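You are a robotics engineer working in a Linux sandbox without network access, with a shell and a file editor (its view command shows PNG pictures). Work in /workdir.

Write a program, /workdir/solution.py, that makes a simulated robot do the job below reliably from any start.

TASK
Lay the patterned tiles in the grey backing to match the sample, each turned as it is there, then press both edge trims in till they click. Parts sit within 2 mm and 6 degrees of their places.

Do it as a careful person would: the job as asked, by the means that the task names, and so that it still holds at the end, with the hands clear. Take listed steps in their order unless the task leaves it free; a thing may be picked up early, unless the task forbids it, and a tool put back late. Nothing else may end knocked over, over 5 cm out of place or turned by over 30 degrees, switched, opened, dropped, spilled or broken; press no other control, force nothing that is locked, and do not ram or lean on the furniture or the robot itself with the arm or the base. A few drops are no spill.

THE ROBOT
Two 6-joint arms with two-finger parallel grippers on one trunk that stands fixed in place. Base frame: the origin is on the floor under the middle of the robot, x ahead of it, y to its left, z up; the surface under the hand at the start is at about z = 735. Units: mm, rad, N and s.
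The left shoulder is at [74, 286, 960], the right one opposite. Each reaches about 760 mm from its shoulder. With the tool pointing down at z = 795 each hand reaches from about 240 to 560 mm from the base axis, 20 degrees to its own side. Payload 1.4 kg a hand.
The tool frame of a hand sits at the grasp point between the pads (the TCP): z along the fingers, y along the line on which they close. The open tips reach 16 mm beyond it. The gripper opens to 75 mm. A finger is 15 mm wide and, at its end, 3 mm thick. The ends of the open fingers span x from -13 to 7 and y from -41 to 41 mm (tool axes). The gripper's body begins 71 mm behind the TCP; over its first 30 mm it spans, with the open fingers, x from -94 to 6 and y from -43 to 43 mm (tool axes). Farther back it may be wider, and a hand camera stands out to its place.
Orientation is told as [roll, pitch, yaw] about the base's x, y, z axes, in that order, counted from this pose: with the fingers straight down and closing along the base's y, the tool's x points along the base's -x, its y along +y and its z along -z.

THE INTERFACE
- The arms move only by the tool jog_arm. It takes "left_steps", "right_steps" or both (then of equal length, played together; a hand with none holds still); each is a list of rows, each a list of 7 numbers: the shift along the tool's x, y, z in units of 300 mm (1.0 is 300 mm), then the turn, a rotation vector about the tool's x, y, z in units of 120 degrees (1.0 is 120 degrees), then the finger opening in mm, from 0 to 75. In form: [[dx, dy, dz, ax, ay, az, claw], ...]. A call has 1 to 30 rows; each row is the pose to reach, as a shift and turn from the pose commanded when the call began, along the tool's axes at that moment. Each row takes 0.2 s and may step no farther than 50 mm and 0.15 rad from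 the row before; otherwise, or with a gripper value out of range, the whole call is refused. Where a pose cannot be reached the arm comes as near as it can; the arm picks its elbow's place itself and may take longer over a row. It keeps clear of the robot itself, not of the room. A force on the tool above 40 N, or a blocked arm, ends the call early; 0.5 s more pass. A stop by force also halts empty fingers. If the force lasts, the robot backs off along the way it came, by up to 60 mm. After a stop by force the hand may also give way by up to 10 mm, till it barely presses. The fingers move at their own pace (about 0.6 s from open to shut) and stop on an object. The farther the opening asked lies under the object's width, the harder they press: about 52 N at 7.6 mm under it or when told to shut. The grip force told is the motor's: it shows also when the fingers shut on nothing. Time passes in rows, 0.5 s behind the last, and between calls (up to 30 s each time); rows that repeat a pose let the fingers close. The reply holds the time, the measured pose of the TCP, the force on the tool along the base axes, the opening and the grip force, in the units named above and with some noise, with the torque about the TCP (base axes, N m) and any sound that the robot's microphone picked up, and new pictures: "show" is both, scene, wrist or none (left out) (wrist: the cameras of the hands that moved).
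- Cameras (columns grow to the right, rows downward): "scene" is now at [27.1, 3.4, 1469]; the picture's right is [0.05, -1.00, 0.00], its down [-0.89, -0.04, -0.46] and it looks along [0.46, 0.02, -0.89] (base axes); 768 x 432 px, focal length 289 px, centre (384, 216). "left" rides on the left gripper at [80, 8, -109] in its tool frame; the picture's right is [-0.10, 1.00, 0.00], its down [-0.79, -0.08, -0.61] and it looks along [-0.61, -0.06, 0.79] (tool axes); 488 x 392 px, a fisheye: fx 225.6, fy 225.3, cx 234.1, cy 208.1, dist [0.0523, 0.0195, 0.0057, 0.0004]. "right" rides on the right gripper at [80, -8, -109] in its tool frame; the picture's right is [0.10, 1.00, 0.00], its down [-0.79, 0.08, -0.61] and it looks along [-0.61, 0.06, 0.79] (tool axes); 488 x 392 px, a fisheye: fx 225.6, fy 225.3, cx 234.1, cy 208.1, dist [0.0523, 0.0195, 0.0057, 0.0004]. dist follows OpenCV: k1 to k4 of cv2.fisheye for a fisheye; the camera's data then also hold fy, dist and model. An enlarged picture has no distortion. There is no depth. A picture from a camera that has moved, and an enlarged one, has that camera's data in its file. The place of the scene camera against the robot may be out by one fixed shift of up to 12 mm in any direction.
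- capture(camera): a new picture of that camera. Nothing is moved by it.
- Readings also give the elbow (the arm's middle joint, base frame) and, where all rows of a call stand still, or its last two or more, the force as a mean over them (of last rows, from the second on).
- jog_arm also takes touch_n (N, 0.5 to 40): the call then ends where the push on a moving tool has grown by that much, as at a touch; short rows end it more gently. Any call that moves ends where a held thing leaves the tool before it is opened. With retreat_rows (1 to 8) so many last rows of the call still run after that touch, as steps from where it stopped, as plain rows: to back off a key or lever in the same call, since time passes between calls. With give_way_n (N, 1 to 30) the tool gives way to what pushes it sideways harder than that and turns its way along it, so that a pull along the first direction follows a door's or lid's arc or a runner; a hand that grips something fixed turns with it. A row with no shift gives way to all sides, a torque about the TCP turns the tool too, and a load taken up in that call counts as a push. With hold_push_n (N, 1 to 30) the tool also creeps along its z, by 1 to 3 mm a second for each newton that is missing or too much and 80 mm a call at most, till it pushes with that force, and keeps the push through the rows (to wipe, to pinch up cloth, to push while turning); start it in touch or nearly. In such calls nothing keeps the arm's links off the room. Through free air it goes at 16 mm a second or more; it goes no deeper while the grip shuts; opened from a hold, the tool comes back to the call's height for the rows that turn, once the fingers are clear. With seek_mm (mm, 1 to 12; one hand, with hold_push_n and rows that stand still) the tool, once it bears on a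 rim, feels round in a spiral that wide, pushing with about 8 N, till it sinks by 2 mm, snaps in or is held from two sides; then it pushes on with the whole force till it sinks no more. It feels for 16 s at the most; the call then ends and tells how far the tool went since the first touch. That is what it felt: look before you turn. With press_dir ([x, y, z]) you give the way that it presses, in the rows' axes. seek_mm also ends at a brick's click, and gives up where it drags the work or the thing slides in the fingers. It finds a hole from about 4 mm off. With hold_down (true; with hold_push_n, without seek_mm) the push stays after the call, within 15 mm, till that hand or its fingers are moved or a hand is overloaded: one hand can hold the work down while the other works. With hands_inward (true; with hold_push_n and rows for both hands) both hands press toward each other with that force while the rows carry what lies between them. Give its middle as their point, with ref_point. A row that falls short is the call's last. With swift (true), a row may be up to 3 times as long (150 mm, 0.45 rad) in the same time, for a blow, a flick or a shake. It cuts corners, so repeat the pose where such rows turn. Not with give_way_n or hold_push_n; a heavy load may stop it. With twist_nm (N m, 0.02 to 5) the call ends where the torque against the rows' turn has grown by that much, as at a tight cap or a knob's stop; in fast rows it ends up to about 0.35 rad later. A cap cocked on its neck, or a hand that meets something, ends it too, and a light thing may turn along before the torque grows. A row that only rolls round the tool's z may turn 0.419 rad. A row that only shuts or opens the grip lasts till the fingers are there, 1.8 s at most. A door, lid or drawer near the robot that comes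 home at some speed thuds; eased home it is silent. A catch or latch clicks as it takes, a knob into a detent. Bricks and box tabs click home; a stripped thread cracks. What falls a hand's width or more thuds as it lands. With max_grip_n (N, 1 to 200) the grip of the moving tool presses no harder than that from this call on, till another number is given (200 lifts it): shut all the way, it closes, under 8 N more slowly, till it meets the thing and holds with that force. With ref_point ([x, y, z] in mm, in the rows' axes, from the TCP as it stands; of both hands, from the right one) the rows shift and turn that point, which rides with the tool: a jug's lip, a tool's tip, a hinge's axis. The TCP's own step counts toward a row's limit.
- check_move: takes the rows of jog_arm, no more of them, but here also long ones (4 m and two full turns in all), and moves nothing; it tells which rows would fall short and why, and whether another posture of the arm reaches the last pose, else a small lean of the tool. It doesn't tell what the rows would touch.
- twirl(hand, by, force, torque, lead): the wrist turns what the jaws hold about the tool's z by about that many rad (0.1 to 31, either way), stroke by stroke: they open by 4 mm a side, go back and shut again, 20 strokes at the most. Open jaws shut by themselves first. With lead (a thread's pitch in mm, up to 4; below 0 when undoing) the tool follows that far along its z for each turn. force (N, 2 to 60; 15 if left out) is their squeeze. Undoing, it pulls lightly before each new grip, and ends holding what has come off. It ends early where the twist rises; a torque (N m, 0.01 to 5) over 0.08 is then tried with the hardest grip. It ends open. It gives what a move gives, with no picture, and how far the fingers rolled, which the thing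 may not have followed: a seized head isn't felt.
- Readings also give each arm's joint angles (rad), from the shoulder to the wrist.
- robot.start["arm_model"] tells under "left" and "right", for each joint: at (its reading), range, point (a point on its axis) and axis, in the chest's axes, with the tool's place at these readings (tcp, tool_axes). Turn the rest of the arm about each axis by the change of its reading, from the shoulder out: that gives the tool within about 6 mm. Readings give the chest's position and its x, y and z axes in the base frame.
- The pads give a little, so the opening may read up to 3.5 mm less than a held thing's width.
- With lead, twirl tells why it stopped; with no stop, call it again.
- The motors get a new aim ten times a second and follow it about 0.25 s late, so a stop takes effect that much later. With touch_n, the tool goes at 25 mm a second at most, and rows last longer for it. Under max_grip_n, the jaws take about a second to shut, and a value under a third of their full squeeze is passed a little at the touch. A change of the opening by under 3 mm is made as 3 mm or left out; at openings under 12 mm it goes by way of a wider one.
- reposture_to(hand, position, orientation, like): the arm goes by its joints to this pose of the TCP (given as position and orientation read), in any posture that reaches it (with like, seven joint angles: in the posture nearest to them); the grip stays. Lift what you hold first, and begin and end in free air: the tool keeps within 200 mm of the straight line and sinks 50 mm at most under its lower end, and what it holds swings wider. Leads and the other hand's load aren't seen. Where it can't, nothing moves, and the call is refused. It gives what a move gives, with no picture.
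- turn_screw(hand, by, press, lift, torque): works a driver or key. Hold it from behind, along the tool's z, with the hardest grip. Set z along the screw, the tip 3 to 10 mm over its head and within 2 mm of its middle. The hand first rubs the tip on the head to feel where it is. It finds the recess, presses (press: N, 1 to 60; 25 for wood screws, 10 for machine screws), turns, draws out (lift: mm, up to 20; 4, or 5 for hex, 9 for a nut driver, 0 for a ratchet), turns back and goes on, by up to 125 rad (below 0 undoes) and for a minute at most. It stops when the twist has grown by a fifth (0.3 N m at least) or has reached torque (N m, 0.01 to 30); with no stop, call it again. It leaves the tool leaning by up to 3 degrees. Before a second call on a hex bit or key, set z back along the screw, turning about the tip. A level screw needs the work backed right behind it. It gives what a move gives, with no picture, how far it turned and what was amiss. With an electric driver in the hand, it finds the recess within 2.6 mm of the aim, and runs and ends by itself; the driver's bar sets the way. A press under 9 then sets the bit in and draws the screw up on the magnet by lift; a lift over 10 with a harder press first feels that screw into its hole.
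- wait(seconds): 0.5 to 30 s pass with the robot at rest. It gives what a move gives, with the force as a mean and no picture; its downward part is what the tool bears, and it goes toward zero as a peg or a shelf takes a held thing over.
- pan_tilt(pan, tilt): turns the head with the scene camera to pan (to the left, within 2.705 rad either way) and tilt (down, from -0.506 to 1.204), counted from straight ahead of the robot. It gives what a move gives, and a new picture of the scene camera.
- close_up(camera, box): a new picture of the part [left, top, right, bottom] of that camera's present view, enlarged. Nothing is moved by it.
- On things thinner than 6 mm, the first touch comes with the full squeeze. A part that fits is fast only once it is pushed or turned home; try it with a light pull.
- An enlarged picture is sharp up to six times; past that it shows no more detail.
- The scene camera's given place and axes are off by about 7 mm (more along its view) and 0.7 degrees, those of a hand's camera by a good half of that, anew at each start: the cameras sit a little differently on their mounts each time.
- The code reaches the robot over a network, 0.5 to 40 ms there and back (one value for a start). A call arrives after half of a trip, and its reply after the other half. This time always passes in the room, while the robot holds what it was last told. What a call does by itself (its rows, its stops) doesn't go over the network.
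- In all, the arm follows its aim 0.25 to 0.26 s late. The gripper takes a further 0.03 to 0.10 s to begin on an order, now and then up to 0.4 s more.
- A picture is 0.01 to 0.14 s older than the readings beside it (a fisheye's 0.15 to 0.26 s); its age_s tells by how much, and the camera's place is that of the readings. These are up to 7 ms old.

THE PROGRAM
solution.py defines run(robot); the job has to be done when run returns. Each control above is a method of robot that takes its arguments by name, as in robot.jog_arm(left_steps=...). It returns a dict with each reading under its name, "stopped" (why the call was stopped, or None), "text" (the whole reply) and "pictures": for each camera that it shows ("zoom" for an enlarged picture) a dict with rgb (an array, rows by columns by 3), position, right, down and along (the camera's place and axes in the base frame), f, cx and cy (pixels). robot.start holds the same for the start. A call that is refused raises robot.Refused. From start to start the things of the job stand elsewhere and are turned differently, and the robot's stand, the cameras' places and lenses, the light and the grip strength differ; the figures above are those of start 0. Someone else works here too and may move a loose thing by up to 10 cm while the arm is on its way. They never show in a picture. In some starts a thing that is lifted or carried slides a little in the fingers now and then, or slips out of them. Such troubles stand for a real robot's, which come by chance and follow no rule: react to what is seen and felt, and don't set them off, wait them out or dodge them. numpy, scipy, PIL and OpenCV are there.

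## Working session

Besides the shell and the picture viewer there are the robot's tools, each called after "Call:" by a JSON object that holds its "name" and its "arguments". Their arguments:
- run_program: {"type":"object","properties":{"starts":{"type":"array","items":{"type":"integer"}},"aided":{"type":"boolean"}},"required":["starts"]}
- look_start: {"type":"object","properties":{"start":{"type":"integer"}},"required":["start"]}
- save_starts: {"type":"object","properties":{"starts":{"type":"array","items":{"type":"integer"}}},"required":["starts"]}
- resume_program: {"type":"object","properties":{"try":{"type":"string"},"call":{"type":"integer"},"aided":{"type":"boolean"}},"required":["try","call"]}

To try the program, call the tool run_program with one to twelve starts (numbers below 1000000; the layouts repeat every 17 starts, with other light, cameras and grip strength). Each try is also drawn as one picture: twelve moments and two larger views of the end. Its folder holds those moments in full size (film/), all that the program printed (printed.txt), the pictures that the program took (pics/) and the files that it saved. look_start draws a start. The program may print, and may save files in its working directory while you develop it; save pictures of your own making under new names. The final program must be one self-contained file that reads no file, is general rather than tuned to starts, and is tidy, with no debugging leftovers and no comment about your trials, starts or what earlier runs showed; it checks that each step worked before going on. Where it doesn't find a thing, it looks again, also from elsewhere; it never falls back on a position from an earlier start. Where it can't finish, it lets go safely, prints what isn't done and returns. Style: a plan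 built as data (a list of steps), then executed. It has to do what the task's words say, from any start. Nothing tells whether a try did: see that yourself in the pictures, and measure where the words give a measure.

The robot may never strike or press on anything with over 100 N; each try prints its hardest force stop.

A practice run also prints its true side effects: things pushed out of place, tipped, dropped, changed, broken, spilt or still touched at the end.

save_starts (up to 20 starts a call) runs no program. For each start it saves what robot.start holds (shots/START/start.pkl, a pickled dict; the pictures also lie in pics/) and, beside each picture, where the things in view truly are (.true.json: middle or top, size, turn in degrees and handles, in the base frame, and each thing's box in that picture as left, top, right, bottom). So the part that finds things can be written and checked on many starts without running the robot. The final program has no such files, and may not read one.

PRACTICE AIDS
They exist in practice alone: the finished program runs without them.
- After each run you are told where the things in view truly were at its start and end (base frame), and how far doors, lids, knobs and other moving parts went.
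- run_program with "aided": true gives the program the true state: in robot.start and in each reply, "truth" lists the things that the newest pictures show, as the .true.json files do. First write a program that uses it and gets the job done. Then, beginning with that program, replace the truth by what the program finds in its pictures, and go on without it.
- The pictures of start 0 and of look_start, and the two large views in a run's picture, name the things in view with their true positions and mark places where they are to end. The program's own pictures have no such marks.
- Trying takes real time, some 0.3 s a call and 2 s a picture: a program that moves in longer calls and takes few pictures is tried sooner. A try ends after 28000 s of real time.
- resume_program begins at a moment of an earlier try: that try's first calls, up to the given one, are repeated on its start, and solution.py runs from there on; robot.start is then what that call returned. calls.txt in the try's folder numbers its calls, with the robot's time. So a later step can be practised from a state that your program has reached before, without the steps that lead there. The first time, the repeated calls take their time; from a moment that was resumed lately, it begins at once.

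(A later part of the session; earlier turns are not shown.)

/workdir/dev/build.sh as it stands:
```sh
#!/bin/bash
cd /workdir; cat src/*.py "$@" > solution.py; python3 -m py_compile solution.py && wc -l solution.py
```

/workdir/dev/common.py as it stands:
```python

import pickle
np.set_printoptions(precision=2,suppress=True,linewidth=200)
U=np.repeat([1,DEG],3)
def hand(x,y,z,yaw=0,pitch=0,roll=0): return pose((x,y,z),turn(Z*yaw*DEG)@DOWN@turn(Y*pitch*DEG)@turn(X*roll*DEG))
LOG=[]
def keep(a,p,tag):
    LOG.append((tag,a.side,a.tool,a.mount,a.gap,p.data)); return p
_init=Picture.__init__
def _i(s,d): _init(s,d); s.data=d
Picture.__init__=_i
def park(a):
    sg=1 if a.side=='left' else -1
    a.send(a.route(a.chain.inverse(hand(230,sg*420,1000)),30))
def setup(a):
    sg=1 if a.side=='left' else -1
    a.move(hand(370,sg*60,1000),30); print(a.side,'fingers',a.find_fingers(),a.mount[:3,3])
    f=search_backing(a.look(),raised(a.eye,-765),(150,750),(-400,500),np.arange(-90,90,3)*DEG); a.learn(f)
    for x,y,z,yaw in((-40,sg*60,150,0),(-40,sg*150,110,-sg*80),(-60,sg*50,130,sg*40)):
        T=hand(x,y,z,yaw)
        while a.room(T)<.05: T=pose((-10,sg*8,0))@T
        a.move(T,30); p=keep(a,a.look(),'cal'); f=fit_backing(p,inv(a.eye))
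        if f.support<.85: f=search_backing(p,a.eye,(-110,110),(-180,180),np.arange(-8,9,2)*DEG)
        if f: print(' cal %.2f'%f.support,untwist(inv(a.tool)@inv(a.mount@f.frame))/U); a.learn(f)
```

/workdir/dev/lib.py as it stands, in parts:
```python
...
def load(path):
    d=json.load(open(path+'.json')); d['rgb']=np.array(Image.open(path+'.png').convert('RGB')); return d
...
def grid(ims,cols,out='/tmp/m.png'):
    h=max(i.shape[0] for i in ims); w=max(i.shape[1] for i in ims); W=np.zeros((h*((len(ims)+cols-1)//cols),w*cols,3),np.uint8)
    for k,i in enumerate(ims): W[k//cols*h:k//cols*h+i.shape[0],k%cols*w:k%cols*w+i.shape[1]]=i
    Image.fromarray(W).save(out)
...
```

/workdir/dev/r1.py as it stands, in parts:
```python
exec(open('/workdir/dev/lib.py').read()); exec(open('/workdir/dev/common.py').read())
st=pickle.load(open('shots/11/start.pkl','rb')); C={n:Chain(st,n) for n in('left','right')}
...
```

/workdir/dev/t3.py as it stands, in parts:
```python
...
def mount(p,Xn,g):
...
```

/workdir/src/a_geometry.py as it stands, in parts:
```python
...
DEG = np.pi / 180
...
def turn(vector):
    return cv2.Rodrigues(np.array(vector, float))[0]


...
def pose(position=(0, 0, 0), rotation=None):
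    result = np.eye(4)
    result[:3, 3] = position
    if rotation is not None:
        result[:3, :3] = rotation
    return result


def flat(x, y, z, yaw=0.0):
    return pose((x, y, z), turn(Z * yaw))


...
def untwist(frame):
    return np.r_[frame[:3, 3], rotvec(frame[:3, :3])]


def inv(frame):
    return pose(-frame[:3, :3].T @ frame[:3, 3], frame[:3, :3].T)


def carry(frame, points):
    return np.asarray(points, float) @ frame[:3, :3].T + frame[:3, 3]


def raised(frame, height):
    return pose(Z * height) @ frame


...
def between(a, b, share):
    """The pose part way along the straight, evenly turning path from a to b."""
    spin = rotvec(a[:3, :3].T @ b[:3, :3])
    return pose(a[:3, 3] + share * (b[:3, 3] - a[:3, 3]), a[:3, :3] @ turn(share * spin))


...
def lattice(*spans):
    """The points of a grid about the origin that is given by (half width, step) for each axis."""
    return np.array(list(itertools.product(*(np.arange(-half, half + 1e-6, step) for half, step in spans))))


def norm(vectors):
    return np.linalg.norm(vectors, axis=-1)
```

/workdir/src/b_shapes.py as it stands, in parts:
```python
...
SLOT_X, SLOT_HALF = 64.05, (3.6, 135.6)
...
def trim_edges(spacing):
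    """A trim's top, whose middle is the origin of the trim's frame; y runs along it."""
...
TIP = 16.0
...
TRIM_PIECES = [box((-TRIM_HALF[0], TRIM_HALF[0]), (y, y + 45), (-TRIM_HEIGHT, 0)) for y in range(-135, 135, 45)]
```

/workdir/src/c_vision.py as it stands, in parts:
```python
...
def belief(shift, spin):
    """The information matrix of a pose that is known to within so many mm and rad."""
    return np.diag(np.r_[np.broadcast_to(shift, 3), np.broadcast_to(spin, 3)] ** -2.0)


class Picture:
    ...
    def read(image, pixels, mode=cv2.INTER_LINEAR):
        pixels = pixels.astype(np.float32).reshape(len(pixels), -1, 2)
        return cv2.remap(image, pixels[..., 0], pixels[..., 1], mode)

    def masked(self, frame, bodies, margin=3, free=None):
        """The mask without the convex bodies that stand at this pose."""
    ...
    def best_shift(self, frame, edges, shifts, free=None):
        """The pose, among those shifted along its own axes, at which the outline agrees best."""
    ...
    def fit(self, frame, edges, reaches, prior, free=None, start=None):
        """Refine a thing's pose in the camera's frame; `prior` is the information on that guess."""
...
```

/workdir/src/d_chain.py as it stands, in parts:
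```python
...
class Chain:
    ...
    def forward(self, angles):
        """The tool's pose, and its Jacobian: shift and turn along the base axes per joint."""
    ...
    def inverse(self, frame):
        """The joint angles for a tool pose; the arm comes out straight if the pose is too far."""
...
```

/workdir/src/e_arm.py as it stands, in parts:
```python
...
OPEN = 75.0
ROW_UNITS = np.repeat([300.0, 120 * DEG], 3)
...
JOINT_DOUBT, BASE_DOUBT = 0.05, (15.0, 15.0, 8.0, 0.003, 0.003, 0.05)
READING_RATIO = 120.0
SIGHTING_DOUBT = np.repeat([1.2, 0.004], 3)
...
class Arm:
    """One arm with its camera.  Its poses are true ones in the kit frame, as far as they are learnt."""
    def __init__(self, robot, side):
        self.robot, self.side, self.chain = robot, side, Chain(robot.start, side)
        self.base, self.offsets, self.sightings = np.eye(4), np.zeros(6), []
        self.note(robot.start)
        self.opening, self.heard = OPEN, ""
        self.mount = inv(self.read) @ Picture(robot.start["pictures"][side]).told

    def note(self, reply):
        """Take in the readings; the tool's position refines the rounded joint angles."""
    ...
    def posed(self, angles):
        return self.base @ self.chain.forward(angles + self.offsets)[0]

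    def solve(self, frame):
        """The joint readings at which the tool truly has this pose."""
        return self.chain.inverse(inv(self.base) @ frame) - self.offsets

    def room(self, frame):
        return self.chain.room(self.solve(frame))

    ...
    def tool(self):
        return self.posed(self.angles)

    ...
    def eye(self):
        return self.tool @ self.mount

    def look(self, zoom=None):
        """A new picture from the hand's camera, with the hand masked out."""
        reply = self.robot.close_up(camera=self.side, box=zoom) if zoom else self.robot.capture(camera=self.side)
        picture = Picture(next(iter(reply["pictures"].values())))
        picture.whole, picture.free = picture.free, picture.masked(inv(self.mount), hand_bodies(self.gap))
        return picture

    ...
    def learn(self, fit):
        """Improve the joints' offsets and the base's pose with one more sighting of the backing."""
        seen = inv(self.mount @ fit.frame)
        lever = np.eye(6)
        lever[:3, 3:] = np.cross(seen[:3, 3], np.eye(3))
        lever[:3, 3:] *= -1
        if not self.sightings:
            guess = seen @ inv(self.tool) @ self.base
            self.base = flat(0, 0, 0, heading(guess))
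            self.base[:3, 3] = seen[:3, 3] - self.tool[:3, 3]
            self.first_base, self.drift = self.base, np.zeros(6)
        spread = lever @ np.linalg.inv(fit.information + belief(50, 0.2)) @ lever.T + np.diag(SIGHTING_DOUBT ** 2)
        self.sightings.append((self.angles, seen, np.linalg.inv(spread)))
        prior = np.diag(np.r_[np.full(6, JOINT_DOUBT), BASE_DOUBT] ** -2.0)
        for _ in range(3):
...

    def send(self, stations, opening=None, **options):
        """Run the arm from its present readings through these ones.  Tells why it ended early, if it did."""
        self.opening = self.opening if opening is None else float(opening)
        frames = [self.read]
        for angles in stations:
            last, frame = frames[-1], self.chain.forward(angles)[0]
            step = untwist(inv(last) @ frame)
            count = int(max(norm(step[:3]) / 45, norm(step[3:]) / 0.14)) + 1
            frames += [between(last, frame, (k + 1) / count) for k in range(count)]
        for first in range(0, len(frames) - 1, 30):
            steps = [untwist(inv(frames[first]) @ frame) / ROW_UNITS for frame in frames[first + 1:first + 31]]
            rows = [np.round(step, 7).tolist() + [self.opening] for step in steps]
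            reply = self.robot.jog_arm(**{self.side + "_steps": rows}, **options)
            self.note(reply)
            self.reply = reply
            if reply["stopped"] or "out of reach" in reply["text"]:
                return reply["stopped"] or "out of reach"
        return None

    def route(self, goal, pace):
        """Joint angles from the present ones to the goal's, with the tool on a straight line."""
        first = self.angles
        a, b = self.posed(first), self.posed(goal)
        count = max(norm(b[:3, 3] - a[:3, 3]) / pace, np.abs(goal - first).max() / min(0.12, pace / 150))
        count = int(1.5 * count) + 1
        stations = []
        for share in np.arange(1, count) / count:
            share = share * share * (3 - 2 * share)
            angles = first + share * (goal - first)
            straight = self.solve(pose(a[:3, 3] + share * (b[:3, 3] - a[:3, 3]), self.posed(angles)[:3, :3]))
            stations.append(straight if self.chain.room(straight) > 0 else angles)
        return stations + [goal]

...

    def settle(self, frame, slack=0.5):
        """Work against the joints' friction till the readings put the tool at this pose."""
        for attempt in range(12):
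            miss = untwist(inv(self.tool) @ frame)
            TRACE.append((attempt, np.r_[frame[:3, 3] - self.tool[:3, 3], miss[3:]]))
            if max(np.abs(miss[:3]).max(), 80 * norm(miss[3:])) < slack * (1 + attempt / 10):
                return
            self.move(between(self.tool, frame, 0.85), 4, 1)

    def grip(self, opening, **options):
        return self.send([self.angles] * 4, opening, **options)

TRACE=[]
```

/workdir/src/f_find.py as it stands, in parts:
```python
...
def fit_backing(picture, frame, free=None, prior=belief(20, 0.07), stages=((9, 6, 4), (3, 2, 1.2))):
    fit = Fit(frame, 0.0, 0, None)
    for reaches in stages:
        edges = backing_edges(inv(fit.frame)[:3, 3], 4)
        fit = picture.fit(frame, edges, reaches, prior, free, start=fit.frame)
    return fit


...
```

```bash
cd /workdir; cp src/e_arm.py dev/e_arm_old.py; python3 - <<'E'
s=open('src/e_arm.py').read()
a=s.index('    def send('); b=s.index('    def route(')
s=s[:a]+'''    def send(self, aims, opening=None, **options):
        """Aim the motors at these joint angles in turn.  Tells why that ended early, if it did."""
        self.opening = self.opening if opening is None else float(opening)
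        frames = [self.chain.forward(self.aim)[0]]
        for angles in aims:
            last, frame = frames[-1], self.chain.forward(angles)[0]
            step = untwist(inv(last) @ frame)
            count = int(max(norm(step[:3]) / 45, norm(step[3:]) / 0.14)) + 1
            frames += [between(last, frame, (k + 1) / count) for k in range(count)]
        self.aim, self.heard = aims[-1], ""
        for first in range(0, len(frames) - 1, 30):
            steps = [untwist(inv(frames[first]) @ frame) / ROW_UNITS for frame in frames[first + 1:first + 31]]
            rows = [np.round(step, 7).tolist() + [self.opening] for step in steps]
            reply = self.robot.jog_arm(**{self.side + "_steps": rows}, **options)
            self.note(reply)
            self.heard += reply["text"]
            self.reply = reply
            if reply["stopped"] or "out of reach" in reply["text"]:
                self.aim = self.angles
                return reply["stopped"] or "out of reach"
        return None

'''+s[b:]
a=s.index('    def route('); b=s.index('    def settle(')
s=s[:a]+'''    def route(self, first, goal, pace):
        """Joint angles from the first ones to the goal's, with the tool on a straight line."""
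        a, b = self.posed(first), self.posed(goal)
        count = max(norm(b[:3, 3] - a[:3, 3]) / pace, np.abs(goal - first).max() / min(0.12, pace / 150))
        count = int(1.5 * count) + 1
        stations = []
        for share in np.arange(1, count) / count:
            share = share * share * (3 - 2 * share)
            angles = first + share * (goal - first)
            straight = self.solve(pose(a[:3, 3] + share * (b[:3, 3] - a[:3, 3]), self.posed(angles)[:3, :3]))
            stations.append(straight if self.chain.room(straight) > 0 else angles)
        return stations + [goal]

    def move(self, frame, pace=18.0, rest=2, opening=None, **options):
        """Go through free air, aiming each joint ahead by as much as friction makes it trail."""
        lead, last, aims = np.clip(self.aim - self.angles, -TRAIL, TRAIL), self.angles, []
        self.aim = self.angles + lead
        for angles in self.route(last, self.solve(frame), pace):
            lead, last = np.clip(lead + 3 * (angles - last), -TRAIL, TRAIL), angles
            aims.append(angles + lead)
        return self.send(aims + aims[-1:] * rest, opening, **options)

    def bear(self, frame, pace=3.0, rest=1, **options):
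        """Aim at a pose that may lie beyond what the tool touches; the soft joints then press."""
        aims = self.route(self.aim, self.solve(frame), pace)
        return self.send(aims + aims[-1:] * rest, **options)

'''+s[b:]
s=s.replace("self.send([self.angles] * 4, opening, **options)","self.send([self.aim] * 4, opening, **options)")
s=s.replace('''self.opening, self.heard = OPEN, ""''','''self.aim, self.opening, self.heard = self.angles, OPEN, ""''')
s=s.replace("READING_RATIO =","TRAIL = np.array([2.7, 6.0, 1.5, 2.5, 3.5, 4.5]) / 1000\nREADING_RATIO =")
s=s.replace('''        lever[:3, 3:] = np.cross(seen[:3, 3], np.eye(3))
        lever[:3, 3:] *= -1
''','''        lever[:3, 3:] = np.cross(np.eye(3), seen[:3, 3])
''')
open('src/e_arm.py','w').write(s)
s=open('dev/common.py').read()
s=s.replace("a.send(a.route(a.chain.inverse(hand(230,sg*420,1000)),30))","a.move(a.base@hand(230,sg*420,1000),30)")
open('dev/common.py','w').write(s)
E
cat > dev/e4.py <<'E'
END_BOX=[160,0,310,120]
MID_BOX=[130,90,340,260]
def see_kit(a,p,masks,guess=np.eye(4),**kw):
    free=p.free
    for T,B in masks: free=p.masked(inv(a.eye)@T,B,3,free)
    f=fit_backing(p,inv(a.eye)@guess,free,**kw); return a.eye@f.frame,f
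TE=trim_edges(4)
def snd(a): return [l for l in a.heard.split('\n') if 'sound' in l or 'click' in l or 'hear' in l]
def st(a,*k,**kw):
    n=len(TRACE); a.settle(*k,**kw); return len(TRACE)-n-1
def run(robot):
  try:
    A={n:Arm(robot,n) for n in('left','right')}; park(A['right']); a=A['left']; setup(a); done=[]
    for hx,sx,ROLL in((130,-SLOT_X,12),(175,SLOT_X,8)):
      OFF=48; T=flat(hx,0,3)
      G=hand(0,OFF,-5,-90)@pose((-1.5,0,-TIP))
      pitch=0
      while a.room(raised(T@G,45))<.05: pitch-=5; G=hand(0,OFF,-5,-90,pitch)@pose((-4,0,-TIP))
      a.move(raised(T@G,50),opening=75); p=keep(a,a.look(),'high'); K,f=see_kit(a,p,done); a.learn(f); K=a.eye@f.frame; print('pitch',pitch,'kit %.2f'%f.support,untwist(K)/U)
      a.move(raised(K@T@G,20),opening=22); print(st(a,raised(K@T@G,20),1.5))
      p=keep(a,a.look(),'hover'); K,f=see_kit(a,p,done); print('kit %.2f'%f.support,untwist(K)/U)
      T=K@T; f=p.fit(p.best_shift(inv(a.eye)@T,TE,lattice((6,1),(6,1),(0,1))),TE,(3,2,1),belief((6,6,.5),(.003,.003,.05))); T=a.eye@f.frame; print('trim %.2f'%f.support,f.count,untwist(inv(K)@T)/U)
      a.move(T@G,8); print(st(a,T@G,.7))
      a.grip(0,max_grip_n=200); print('gap',a.gap,a.reply['left_finger_force'],a.force)
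      p=keep(a,a.look(),'shut'); K,f=see_kit(a,p,done); T=K@flat(hx,0,3); 
      f=p.fit(p.best_shift(inv(a.eye)@T,TE,lattice((6,1),(6,1),(0,1))),TE,(3,2,1),belief((6,6,.5),(.003,.003,.05))); T=a.eye@f.frame; H=inv(a.tool)@T
      print('shut %.2f'%f.support,f.count,untwist(inv(K)@T)/U,untwist(G@H)/U)
      print(a.move(raised(a.tool,45),8),a.gap,a.force,a.reply['left_wrist_torque'])
      p=keep(a,a.look(),'held'); keep(a,a.look(END_BOX),'heldend')
      f=p.fit(inv(a.mount)@H,TE,(3,2,1),belief((2,2,.5),(.003,.003,.02))); print('held %.2f'%f.support,untwist(G@a.mount@f.frame)/U); H=a.mount@f.frame
      C=pose((-3.2,135,-21))
      def goal(dx,dy,z,share=1): return K@pose((sx+dx,135+dy,z),turn(X*-2*DEG*share)@turn(Y*-ROLL*DEG*share))@inv(C)@inv(H)
      def rep(tag,pic=False):
          nonlocal K
          K,f=see_kit(a,keep(a,a.look(),tag),done+[(a.tool@H,TRIM_PIECES)],K); T=pose((-sx,0,0))@inv(K)@a.tool@H
          print('%8s %.2f'%(tag,f.support),'near',carry(T,(-3.2,135,-21)),'far',carry(T,(-3.2,-135,-21)),'roll %.1f'%(untwist(T)[4]/DEG),'F',a.force,'lead',(a.posed(a.aim)-a.tool)[:3,3],snd(a))
          if pic: keep(a,a.look(END_BOX),tag+'z')
          return T
      a.move(goal(-1,-4,20)); rep('over'); a.move(goal(-1,-4,4),6); print(st(a,goal(-1,-4,4),1)); rep('low'); a.move(goal(-1,-4,3),6); print(st(a,goal(-1,-4,3),.7)); rep('low',1)
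      a.bear(goal(-1,-4,-9)); rep('down',1)
      a.bear(goal(-7,-4,-9)); rep('side',1)
      a.bear(goal(-6,5,-9)); rep('end',1)
      a.bear(goal(-5,4,-10,.5)); rep('half')
      a.bear(goal(-4,3,-12,0)); T=rep('level',1)
      for z in(-18,-24,-30,-36):
          a.bear(goal(-3.2,0,z,0)); T=rep('press%d'%z)
          if snd(a) or a.force[2]>30: break
      a.bear(a.tool); T=rep('relax',1)
      if carry(T,(0,-135,-21))[2]>-1: print('NOT IN'); return
      a.grip(17); a.move(raised(a.tool,25),8); a.grip(0); keep(a,a.look(),'after')
      P=K@hand(sx,0,16,-90,pitch)@pose((-1.5,0,-TIP)); a.move(raised(P,8)); st(a,raised(P,8),.7)
      K,f=see_kit(a,keep(a,a.look(),'above'),done+[(K@flat(sx,0,15),TRIM_PIECES)],K); P=K@hand(sx,0,16,-90,pitch)@pose((-1.5,0,-TIP)); a.move(raised(P,3),5); st(a,raised(P,3),.7)
      for z in(-10,-18,-26,-34):
          a.bear(raised(P,z)); K,f=see_kit(a,keep(a,a.look(),'tip'),done+[(K@flat(sx,0,15),TRIM_PIECES)],K); print('tip',z,carry(inv(K)@a.tool,(1.5,0,TIP)),a.force,snd(a))
          if snd(a) or a.force[2]>28: break
      a.bear(a.tool); a.move(raised(a.tool,40),8,opening=75); keep(a,a.look(),'end'); done.append((flat(sx,0,14),TRIM_PIECES))
  finally: pickle.dump(LOG,open('log.pkl','wb'))
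E
dev/build.sh dev/common.py dev/e4.py
```

```text
767 solution.py
```

Call:
{"name": "run_program", "arguments": {"starts": [11,9], "aided": true}}

```text
start 11: the program ran to its end; ended at 161 s after 144 calls; force stops 0; side effects: none; picture: runs/011_start11/film.png
truly, at the start (base frame, mm): yellow patterned tile middle [385.0, -200.0, 759.0], turned 87.0 degrees; blue patterned tile middle [295.0, 250.0, 759.0], turned -93.0 degrees; green patterned tile middle [340.0, 340.0, 759.0], turned 177.0 degrees; blue patterned tile middle [340.0, -290.0, 759.0], turned -177.0 degrees; yellow patterned tile middle [385.0, 250.0, 759.0], turned -90.0 degrees; blue patterned tile middle [295.0, -200.0, 759.0], turned 3.0 degrees; yellow patterned tile middle [430.0, -290.0, 759.0], turned -93.0 degrees; green patterned tile middle [475.0, -200.0, 759.0], turned -180.0 degrees; yellow patterned tile middle [475.0, 250.0, 759.0], turned 93.0 degrees; blue patterned tile middle [430.0, 340.0, 759.0], turned 90.0 degrees; aluminium edge trim middle [495.0, 25.0, 757.0], turned -90.0 degrees; aluminium edge trim middle [540.0, 25.0, 757.0], turned -90.0 degrees; grey tile backing middle [365.0, 25.0, 758.0], turned -90.0 degrees; tiling kit board middle [465.0, 25.0, 745.0], turned -90.0 degrees; finished border sample middle [660.0, 25.0, 830.0], turned -90.0 degrees; orange work t-shirt middle [360.0, -604.0, 776.0], its own corners (two of the hem, then the upper outer ends) [[224.0, -560.0, 737.0], [360.0, -586.0, 736.0], [274.0, -681.0, 738.0], [290.0, -525.0, 736.0]], the middle of its top edge [499.0, -613.0, 744.0], 13% lying open
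truly, at the end (base frame, mm): yellow patterned tile middle [385.0, -200.0, 759.0], turned 87.0 degrees; blue patterned tile middle [295.0, 250.0, 759.0], turned -93.0 degrees; green patterned tile middle [340.0, 340.0, 759.0], turned 177.0 degrees; blue patterned tile middle [340.0, -290.0, 759.0], turned -177.0 degrees; yellow patterned tile middle [385.0, 250.0, 759.0], turned -90.0 degrees; blue patterned tile middle [295.0, -200.0, 759.0], turned 3.0 degrees; yellow patterned tile middle [430.0, -290.0, 759.0], turned -93.0 degrees; green patterned tile middle [475.0, -200.0, 759.0], turned 180.0 degrees; yellow patterned tile middle [475.0, 250.0, 759.0], turned 93.0 degrees; blue patterned tile middle [430.0, 340.0, 759.0], turned 90.0 degrees; aluminium edge trim middle [302.0, 25.0, 770.0], turned -90.0 degrees; aluminium edge trim middle [430.0, 25.0, 770.0], turned -90.0 degrees; tiling kit board middle [465.0, 25.0, 745.0], turned -90.0 degrees; grey tile backing middle [365.0, 25.0, 758.0], turned -90.0 degrees; finished border sample middle [660.0, 25.0, 830.0], turned -90.0 degrees; orange work t-shirt middle [360.0, -604.0, 776.0], its own corners (two of the hem, then the upper outer ends) [[224.0, -560.0, 737.0], [360.0, -586.0, 736.0], [274.0, -681.0, 738.0], [290.0, -525.0, 736.0]], the middle of its top edge [499.0, -613.0, 744.0], 13% lying open
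.6] lead [ 0.24  0.24 -2.77] []
tip -10 [-64.13   0.14  15.4 ] [-0.4  0.4  5. ] []
tip -18 [-64.14   0.14  15.33] [-0.1  0.1  8.4] []
tip -26 [-64.13   0.14  15.29] [-0.5  0.2 11.7] []
tip -34 [-64.13   0.14  15.2 ] [-1.5 -0.1 16.2] []
pitch -20 kit 0.97 [ 1.39 -0.78 -0.17  0.02  0.27  0.01]
2
kit 0.97 [ 0.74 -1.12 -0.2  -0.06  0.29  0.04]
trim 0.62 95 [174.98   0.2    3.28  -0.07   0.    -0.06]
3
gap 9.8 57.3 [-1.1 -0.2  0.5]
shut 0.83 54 [174.13   0.12   3.07   0.01   0.    -0.15] [-0.99 -0.51 -0.29  0.23 -0.05 -0.22]
None 9.8 [-0.4  0.3 -1.4] [0.04, -0.02, 0.02]
held 0.80 [-1.1  -0.71 -0.36  0.22 -0.05 -0.26]
    over 0.98 near [  1.07 132.25  21.53] far [   1.13 -137.66   28.31] roll -8.0 F [ 0.3 -0.7 -1. ] lead [-0.61 -1.49  0.37] []
3
     low 0.97 near [ -0.6  129.37   4.63] far [  -1.89 -140.44   14.63] roll -8.1 F [ 0.9 -0.3  1.1] lead [-1.06  1.16 -2.68] []
0
     low 0.96 near [ -0.44 129.76   3.39] far [  -0.54 -140.03   14.03] roll -8.1 F [-0.4  0.1  0.1] lead [-0.35  2.47 -3.15] []
    down 0.96 near [  0.57 129.39  -2.05] far [   1.47 -140.38    9.07] roll -8.2 F [ 0.3 -0.6  1.9] lead [-1.79  1.65 -7.39] []
    side 0.95 near [  0.87 128.98  -3.9 ] far [   0.97 -140.76    7.89] roll -8.9 F [ 1.1 -1.2  1.4] lead [-6.6   2.96 -6.28] []
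     end 0.94 near [ -1.49 132.15  -5.06] far [  -3.65 -137.57    6.97] roll -8.7 F [ 1.1 -2.1  0. ] lead [-4.46  5.9  -4.53] []
    half 0.95 near [ -3.34 134.72  -6.75] far [  -2.96 -135.12    2.67] roll -4.3 F [-1.   0.1 -0.3] lead [-1.29  3.73 -4.24] []
   level 0.93 near [ -3.56 134.08  -7.46] far [  -3.75 -135.91   -4.72] roll -0.2 F [-2.1  0.2  1. ] lead [-0.24  3.61 -5.49] []
press-18 0.93 near [ -3.7  134.16  -7.12] far [  -3.7  -135.84   -5.6 ] roll 0.2 F [-2.8  2.6  4.7] lead [  0.73   1.45 -10.62] []
press-24 0.94 near [ -3.71 134.15  -7.2 ] far [  -3.63 -135.85   -5.55] roll 0.2 F [-4.2  2.4  6.6] lead [  0.57   1.39 -16.75] []
press-30 0.94 near [ -3.73 134.13  -7.28] far [  -3.52 -135.86   -5.6 ] roll 0.2 F [-3.5  2.4 10.5] lead [  0.5    0.87 -22.82] []
press-36 0.94 near [ -3.73 134.07  -7.42] far [  -3.47 -135.93   -5.66] roll 0.2 F [-3.9  3.9 12.5] lead [  0.28   0.76 -28.6 ] []
   relax 0.94 near [ -3.85 134.25  -6.99] far [  -3.33 -135.75   -5.42] roll 0.2 F [-1.6  1.7 -0.2] lead [-0.3  -0.51 -2.64] []
tip -10 [64.48 -0.56 18.13] [-0.3  0.8  7. ] []
tip -18 [64.56 -0.58 18.07] [-0.4  0.9  9.8] []
tip -26 [64.62 -0.59 18.  ] [-3.9  3.1 13.9] []
tip -34 [64.62 -0.67 17.92] [-2.   2.9 16.6] []

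start 9: the program ran to its end; ended at 154 s after 137 calls; force stops 0; side effects: tb trim1 is still touched; picture: runs/011_start9/film.png
truly, at the start (base frame, mm): yellow patterned tile middle [385.0, -100.0, 759.0], turned 87.0 degrees; blue patterned tile middle [295.0, 350.0, 759.0], turned -93.0 degrees; green patterned tile middle [340.0, 440.0, 759.0], turned 177.0 degrees; blue patterned tile middle [340.0, -190.0, 759.0], turned -177.0 degrees; yellow patterned tile middle [385.0, 350.0, 759.0], turned -90.0 degrees; blue patterned tile middle [295.0, -100.0, 759.0], turned 3.0 degrees; yellow patterned tile middle [430.0, -190.0, 759.0], turned -93.0 degrees; green patterned tile middle [475.0, -100.0, 759.0], turned -180.0 degrees; yellow patterned tile middle [475.0, 350.0, 759.0], turned 93.0 degrees; blue patterned tile middle [430.0, 440.0, 759.0], turned 90.0 degrees; aluminium edge trim middle [495.0, 125.0, 757.0], turned -90.0 degrees; aluminium edge trim middle [540.0, 125.0, 757.0], turned -90.0 degrees; grey tile backing middle [365.0, 125.0, 758.0], turned -90.0 degrees; tiling kit board middle [465.0, 125.0, 745.0], turned -90.0 degrees; finished border sample middle [660.0, 125.0, 830.0], turned -90.0 degrees
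truly, at the end (base frame, mm): yellow patterned tile middle [385.0, -100.0, 759.0], turned 87.0 degrees; blue patterned tile middle [295.0, 350.0, 759.0], turned -93.0 degrees; green patterned tile middle [340.0, 440.0, 759.0], turned 177.0 degrees; blue patterned tile middle [340.0, -190.0, 759.0], turned -177.0 degrees; yellow patterned tile middle [385.0, 350.0, 759.0], turned -90.0 degrees; blue patterned tile middle [295.0, -100.0, 759.0], turned 3.0 degrees; yellow patterned tile middle [430.0, -190.0, 759.0], turned -93.0 degrees; green patterned tile middle [475.0, -100.0, 759.0], turned 180.0 degrees; yellow patterned tile middle [475.0, 350.0, 759.0], turned 93.0 degrees; blue patterned tile middle [430.0, 440.0, 759.0], turned 90.0 degrees; aluminium edge trim middle [336.0, 126.0, 774.0], turned -90.0 degrees; aluminium edge trim middle [434.0, 125.0, 780.0], turned -91.0 degrees; tiling kit board middle [465.0, 125.0, 745.0], turned -90.0 degrees; grey tile backing middle [382.0, 128.0, 758.0], turned -91.0 degrees; finished border sample middle [660.0, 125.0, 830.0], turned -90.0 degrees; orange work t-shirt middle [360.0, -504.0, 776.0], its own corners (two of the hem, then the upper outer ends) [[224.0, -460.0, 737.0], [360.0, -486.0, 736.0], [274.0, -581.0, 738.0], [290.0, -425.0, 736.0]], the middle of its top edge [499.0, -513.0, 744.0], 13% lying open
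.35 -137.72   -2.19] roll -0.8 F [-5.1 -1.2 29.5] lead [ -2.74   2.94 -34.55] []
   relax 0.91 near [ -0.79 132.31  -0.17] far [   1.5  -137.67   -2.44] roll -0.8 F [ 1.4 -0.9  1.1] lead [-0.04  0.26 -2.2 ] []
tip -10 [-77.57   4.59   6.27] [-4.4  0.5  3.3] []
tip -18 [-78.1    5.03   4.17] [-5.4 -0.1  6.4] []
tip -26 [-79.67   5.31   0.61] [-5.9 -0.8 10.5] []
tip -34 [-79.68   5.31   0.6 ] [-6.7  0.1 16. ] []
pitch 0 kit 0.43 [-2.32  1.63  1.7  -0.3   0.27 -0.31]
0
kit 0.39 [-2.83  1.39  1.41 -0.14 -0.34 -0.45]
trim 0.82 71 [179.32  -1.26   3.03   0.     0.     0.44]
5
gap 9.9 54.7 [-2.7  1.   0.4]
shut 0.66 31 [169.62  -1.44   3.02   0.     0.     0.42] [-0.78 -1.85  0.06  0.1   0.1  -0.05]
None 9.9 [ 0.6 -0.3 -1.1] [0.03, -0.02, -0.04]
held 0.91 [-0.86 -1.91  0.11  0.11  0.1  -0.13]
    over 0.42 near [  6.55 128.46  21.81] far [   6.48 -141.37   31.6 ] roll -8.0 F [ 1.5  0.2 -0.8] lead [0.55 0.59 1.15] []
0
     low 0.58 near [ -3.48 130.17   3.71] far [  -1.87 -139.65   13.47] roll -7.8 F [-0.5  0.7  0. ] lead [-1.39  0.69 -2.18] []
0
     low 0.54 near [ -1.27 129.86   2.67] far [  -3.23 -139.95   12.5 ] roll -8.3 F [-0.7  0.   0. ] lead [ 1.06  0.75 -1.59] []
    down 0.50 near [ -0.34 129.83   0.57] far [  -1.6  -139.98   10.5 ] roll -8.4 F [-1.2  0.2  3.7] lead [ 0.31  0.88 -9.21] []
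    side 0.50 near [  0.06 129.45  -0.46] far [  -1.01 -140.37    9.39] roll -9.4 F [ 0.6 -1.2  4.7] lead [-5.33  2.12 -9.02] []
     end 0.49 near [  1.02 131.4   -1.31] far [  -1.66 -138.32   10.74] roll -9.7 F [-0.1 -3.   4.5] lead [-5.59  7.14 -8.34] []
    half 0.53 near [  0.53 131.68  -1.21] far [  -0.73 -138.04   11.06] roll -6.1 F [-3.1  0.1  4.4] lead [ -3.89   6.63 -10.81] []
   level 0.52 near [ -0.07 132.22   1.29] far [  -0.17 -137.73    6.37] roll -1.5 F [-2.1  0.9  4.8] lead [ -3.44   5.18 -15.16] []
press-18 0.50 near [ -0.13 132.34   1.68] far [  -0.01 -137.64    5.23] roll -0.8 F [-0.6 -0.8  8.9] lead [ -2.73   2.41 -20.93] []
press-24 0.50 near [ -0.09 132.35   1.7 ] far [   0.17 -137.63    4.89] roll -0.7 F [-1.  -0.7 13.3] lead [ -2.44   2.3  -26.48] []
press-30 0.50 near [ -0.04 132.4    1.74] far [   0.29 -137.59    4.75] roll -0.8 F [-2.8  0.5 16.4] lead [ -2.38   2.46 -32.22] []
press-36 0.52 near [ -0.03 132.41   1.89] far [   0.21 -137.58    4.91] roll -1.0 F [-4.  -0.2 18.2] lead [ -2.5    2.07 -38.52] []
   relax 0.51 near [ -0.03 132.55   2.42] far [   0.36 -137.44    3.85] roll -1.3 F [-0.3 -0.2  1. ] lead [ 0.11  0.17 -1.92] []
NOT IN
```

```bash
cd /workdir; head -32 runs/011_start11/printed.txt; echo; head -30 runs/011_start9/printed.txt; cat runs/011_start9/calls.txt | sed -n 15,45p | cut -c1-200
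```

```text
left fingers True [  79.49    7.78 -105.55]
 cal 0.96 [ 1.51 -2.27  0.24 -0.22  0.03  0.19]
 cal 0.99 [-3.89 -3.51  1.21 -0.36 -0.18  0.16]
 cal 0.95 [-2.25  1.87 -0.73 -0.28  0.22 -0.15]
pitch 0 kit 0.94 [ 0.53 -0.8  -0.02  0.01  0.23  0.1 ]
0
kit 0.89 [-0.24 -2.6  -0.14  0.02  0.02 -0.06]
trim 0.85 98 [130.05  -0.04   3.12   0.     0.     0.05]
1
gap 10.1 57.3 [-1.2  0.   0.5]
shut 0.67 35 [129.93  -0.2    3.05   0.01   0.    -0.22] [-1.12 -0.3   0.16 -0.08  0.01 -0.67]
None 9.8 [-0.2 -0.3 -1.1] [0.02, 0.01, 0.02]
held 0.96 [-1.11 -0.41  0.18 -0.07  0.01 -0.65]
    over 0.96 near [  0.58 126.99  20.61] far [   0.46 -142.96   25.88] roll -12.0 F [ 1.3 -1.   0.4] lead [-0.46  0.4   0.4 ] []
0
     low 0.94 near [ -2.02 130.43   5.29] far [  -2.14 -139.42   14.05] roll -12.1 F [0.1 0.7 0.2] lead [ 0.46  0.33 -3.  ] []
0
     low 0.93 near [ -1.88 131.72   1.97] far [  -1.43 -138.09   12.1 ] roll -12.1 F [-0.3  0.2  0.2] lead [ 0.25  0.44 -1.37] []
    down 0.92 near [ -2.03 131.27  -4.95] far [  -2.17 -138.58    4.23] roll -12.1 F [-0.6 -0.9  2.1] lead [ 1.24 -0.43 -4.02] []
    side 0.90 near [ -1.84 131.19  -6.81] far [  -3.55 -138.64    2.53] roll -12.9 F [ 1.7 -1.2  1.3] lead [-2.94  1.01 -2.37] []
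     end 0.89 near [ -1.45 130.94  -7.5 ] far [  -5.1  -138.61    7.61] roll -13.4 F [ 0.5 -3.   1.2] lead [-3.55  6.69 -3.15] []
    half 0.94 near [ -1.6  134.07  -8.66] far [  -2.28 -135.65    3.58] roll -7.2 F [-1.2  0.9 -0.6] lead [-2.2   3.87 -3.35] []
   level 0.93 near [ -2.57 134.55  -8.81] far [  -4.08 -135.41   -4.13] roll -1.3 F [-1.   0.8  1.9] lead [-0.55  2.65 -4.7 ] []
press-18 0.92 near [ -2.35 134.3   -7.92] far [  -4.   -135.69   -6.13] roll -0.8 F [-2.6  1.   5.8] lead [ -0.     0.51 -10.14] []
press-24 0.92 near [ -2.34 134.25  -8.01] far [  -3.99 -135.74   -6.19] roll -0.8 F [-2.8  1.6  9.7] lead [  0.19   0.68 -16.17] []
press-30 0.92 near [ -2.34 134.2   -8.11] far [  -3.95 -135.79   -6.31] roll -0.8 F [-2.3  1.9 14.6] lead [  0.2    0.35 -22.21] []
press-36 0.92 near [ -2.34 134.17  -8.25] far [  -3.97 -135.82   -6.44] roll -0.8 F [-3.6  2.1 17.5] lead [ -0.31   0.82 -27.88] []
   relax 0.92 near [ -2.34 134.29  -7.81] far [  -4.   -135.7    -6.21] roll -0.8 F [ 0.3 -0.8  1.6] lead [ 0.24  0.24 -2.77] []
tip -10 [-64.13   0.14  15.4 ] [-0.4  0.4  5. ] []
tip -18 [-64.14   0.14  15.33] [-0.1  0.1  8.4] []
tip -26 [-64.13   0.14  15.29] [-0.5  0.2 11.7] []
tip -34 [-64.13   0.14  15.2 ] [-1.5 -0.1 16.2] []

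left fingers True [  81.28    7.19 -109.05]
 cal 0.98 [-1.67 -0.58 -0.38  0.01  0.11  0.15]
 cal 1.00 [-0.81 -0.39  0.67 -0.12 -0.51 -0.08]
 cal 0.97 [-2.69  2.22 -1.25 -0.16  0.14 -0.04]
pitch 0 kit 0.94 [ 0.52  0.6   0.43 -0.    0.08  0.15]
3
kit 0.90 [ 0.14 -0.34  0.86  0.08 -0.07 -0.15]
trim 0.86 95 [130.24  -0.12   3.11   0.     0.     0.18]
1
gap 9.9 54.7 [2.  0.4 1.6]
shut 0.77 36 [129.58  -0.14   3.06   0.01   0.    -0.23] [-0.92 -0.76  0.22 -0.06  0.08 -0.36]
None 9.9 [ 0.5  0.2 -1.2] [0.0, -0.02, 0.01]
held 0.91 [-0.87 -0.88  0.29 -0.05  0.08 -0.32]
    over 0.97 near [  0.68 127.77  22.26] far [   1.09 -142.11   30.56] roll -12.0 F [ 1.4 -1.1 -0.7] lead [-1.08  1.06 -0.57] []
0
     low 0.95 near [ -1.01 130.79   3.48] far [  -1.9  -139.08   11.78] roll -12.3 F [ 0.1 -0.7 -0.1] lead [-0.21 -0.01 -1.09] []
2
     low 0.95 near [ -2.01 132.36   2.41] far [   0.02 -137.48   11.44] roll -12.1 F [-0.2  0.7 -1. ] lead [ 0.09 -0.82  0.7 ] []
    down 0.94 near [  1.29 128.68  -3.44] far [   3.15 -141.09    7.44] roll -12.8 F [-2.   1.3  5. ] lead [-2.16  2.18 -6.18] []
    side 0.92 near [  0.16 129.4   -3.83] far [   1.16 -140.43    5.63] roll -13.6 F [ 0.9 -0.4  2.3] lead [-6.31  2.33 -5.08] []
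     end 0.92 near [  0.24 130.22  -5.75] far [  -1.53 -139.43    7.84] roll -13.4 F [-0.5 -2.4  2.1] lead [-5.75  7.45 -4.43] []
    half 0.96 near [ -0.41 131.28  -4.63] far [   0.53 -138.47    7.12] roll -7.4 F [-3.2  0.6  5.5] lead [-4.02  6.76 -7.13] []
   level 0.92 near [ -1.02 131.74  -2.37] far [   1.22 -138.2     2.8 ] roll -1.4 F [-2.7 -0.3  8.6] lead [ -2.8    5.54 -11.53] []
press-18 0.91 near [ -1.02 131.91  -1.58] far [   1.37 -138.06    0.94] roll -0.8 F [-2.5  0.5 13.3] lead [ -2.58   3.03 -17.02] []
press-24 0.91 near [ -1.   131.93  -1.51] far [   1.37 -138.05    0.89] roll -0.8 F [-3.2  0.3 17.7] lead [ -2.97   2.7  -23.12] []
press-30 0.92 near [ -0.9  132.13  -0.7 ] far [   1.44 -137.86   -0.88] roll -0.6 F [-4.5 -0.3 23.9] lead [ -2.86   2.71 -28.85] []
press-36 0.91 near [ -0.79 132.26  -0.33] far [   1.35 -137.72   -2.19] roll -0.8 F [-5.1 -1.2 29.5] lead [ -2.74   2.94 -34.55] []
   relax 0.91 near [ -0.79 132.31  -0.17] far [   1.5  -137.67   -2.44] roll -0.8 F [ 1.4 -0.9  1.1] lead [-0.04  0.26 -2.2 ] []
tip -10 [-77.57   4.59   6.27] [-4.4  0.5  3.3] []
tip -18 [-78.1    5.03   4.17] [-5.4 -0.1  6.4] []
15 32.5 s jog_arm
16 33.4 s jog_arm
17 33.5 s capture
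18 35.2 s jog_arm
19 36.2 s jog_arm
20 37.7 s jog_arm
21 37.7 s capture
22 40.5 s jog_arm
23 40.5 s capture
24 40.6 s close_up
25 45.0 s jog_arm
26 45.0 s capture
27 47.0 s jog_arm
28 47.0 s capture
29 48.1 s jog_arm
30 49.1 s jog_arm
31 50.0 s jog_arm
32 50.0 s capture
33 50.1 s close_up
34 52.1 s jog_arm
35 52.1 s capture
36 52.1 s close_up
37 53.7 s jog_arm
38 53.7 s capture
39 53.8 s close_up
40 55.5 s jog_arm
41 55.6 s capture
42 55.6 s close_up
43 58.4 s jog_arm
44 58.4 s capture
45 61.0 s jog_arm
```

View /workdir/runs/011_start9/film.png

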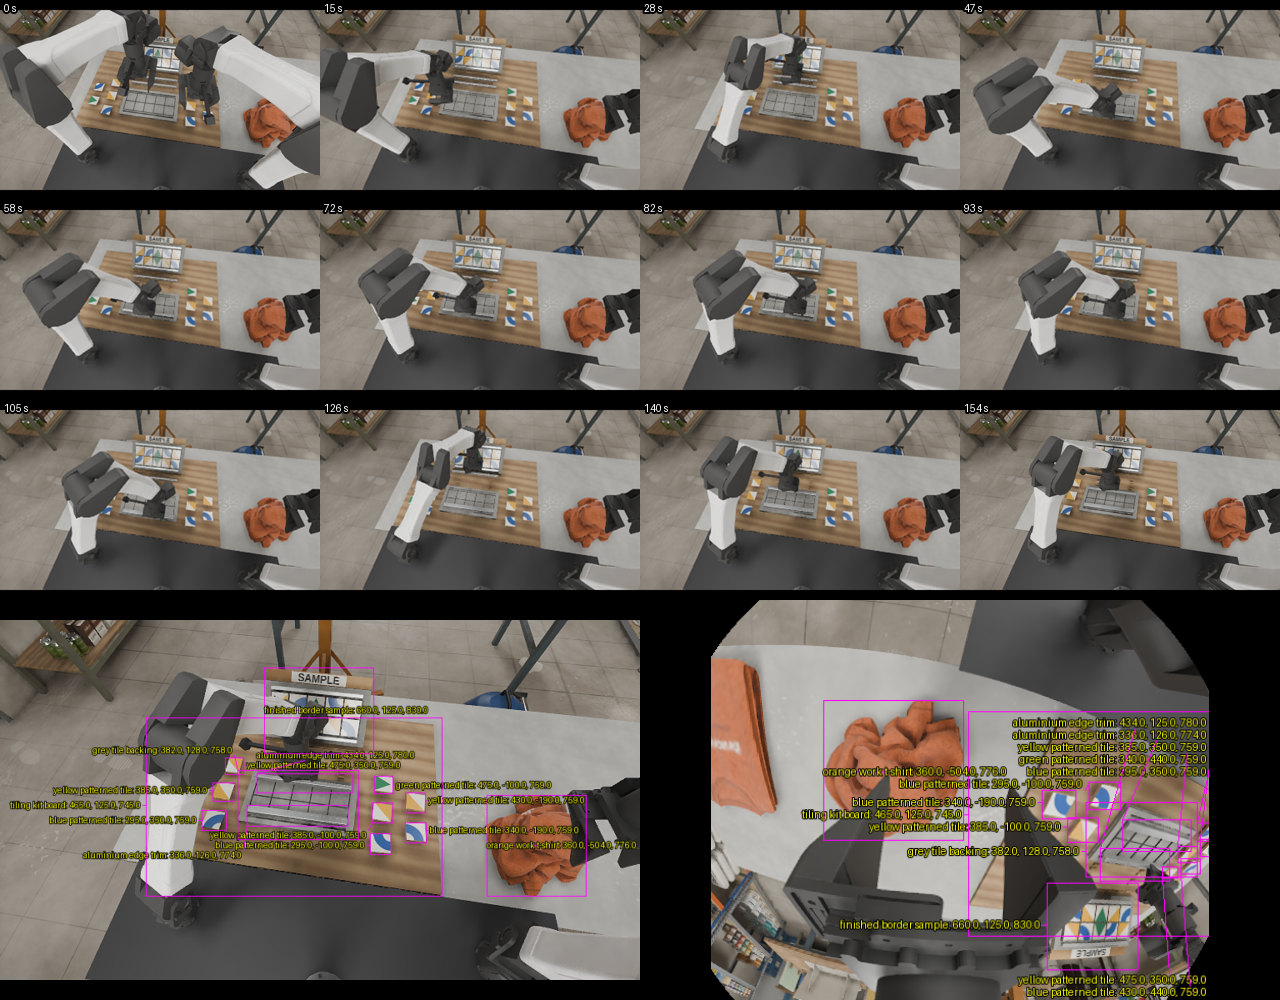

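```bash
cd /workdir; cat > /tmp/v.py <<'E'
exec(open('/workdir/dev/lib.py').read())
L=pickle.load(open('runs/011_start9/log.pkl','rb'))
print([(i,l[0]) for i,l in enumerate(L)])
def g(tag,n=0): 
    im=[l for l in L if l[0]==tag][n][5]['rgb']; return cv2.resize(im,(488,int(488*im.shape[0]/im.shape[1])),interpolation=cv2.INTER_AREA)
grid([g('lowz'),g('downz'),g('sidez'),g('endz'),g('levelz'),g('relaxz'),g('relax'),g('after'),g('above'),g('tip'),g('tip',3),g('end',1)],4)
E
python3 /tmp/v.py
```

```text
[(0, 'cal'), (1, 'cal'), (2, 'cal'), (3, 'high'), (4, 'hover'), (5, 'shut'), (6, 'held'), (7, 'heldend'), (8, 'over'), (9, 'low'), (10, 'low'), (11, 'lowz'), (12, 'down'), (13, 'downz'), (14, 'side'), (15, 'sidez'), (16, 'end'), (17, 'endz'), (18, 'half'), (19, 'level'), (20, 'levelz'), (21, 'press-18'), (22, 'press-24'), (23, 'press-30'), (24, 'press-36'), (25, 'relax'), (26, 'relaxz'), (27, 'after'), (28, 'above'), (29, 'tip'), (30, 'tip'), (31, 'tip'), (32, 'tip'), (33, 'end'), (34, 'high'), (35, 'hover'), (36, 'shut'), (37, 'held'), (38, 'heldend'), (39, 'over'), (40, 'low'), (41, 'low'), (42, 'lowz'), (43, 'down'), (44, 'downz'), (45, 'side'), (46, 'sidez'), (47, 'end'), (48, 'endz'), (49, 'half'), (50, 'level'), (51, 'levelz'), (52, 'press-18'), (53, 'press-24'), (54, 'press-30'), (55, 'press-36'), (56, 'relax'), (57, 'relaxz')]
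```

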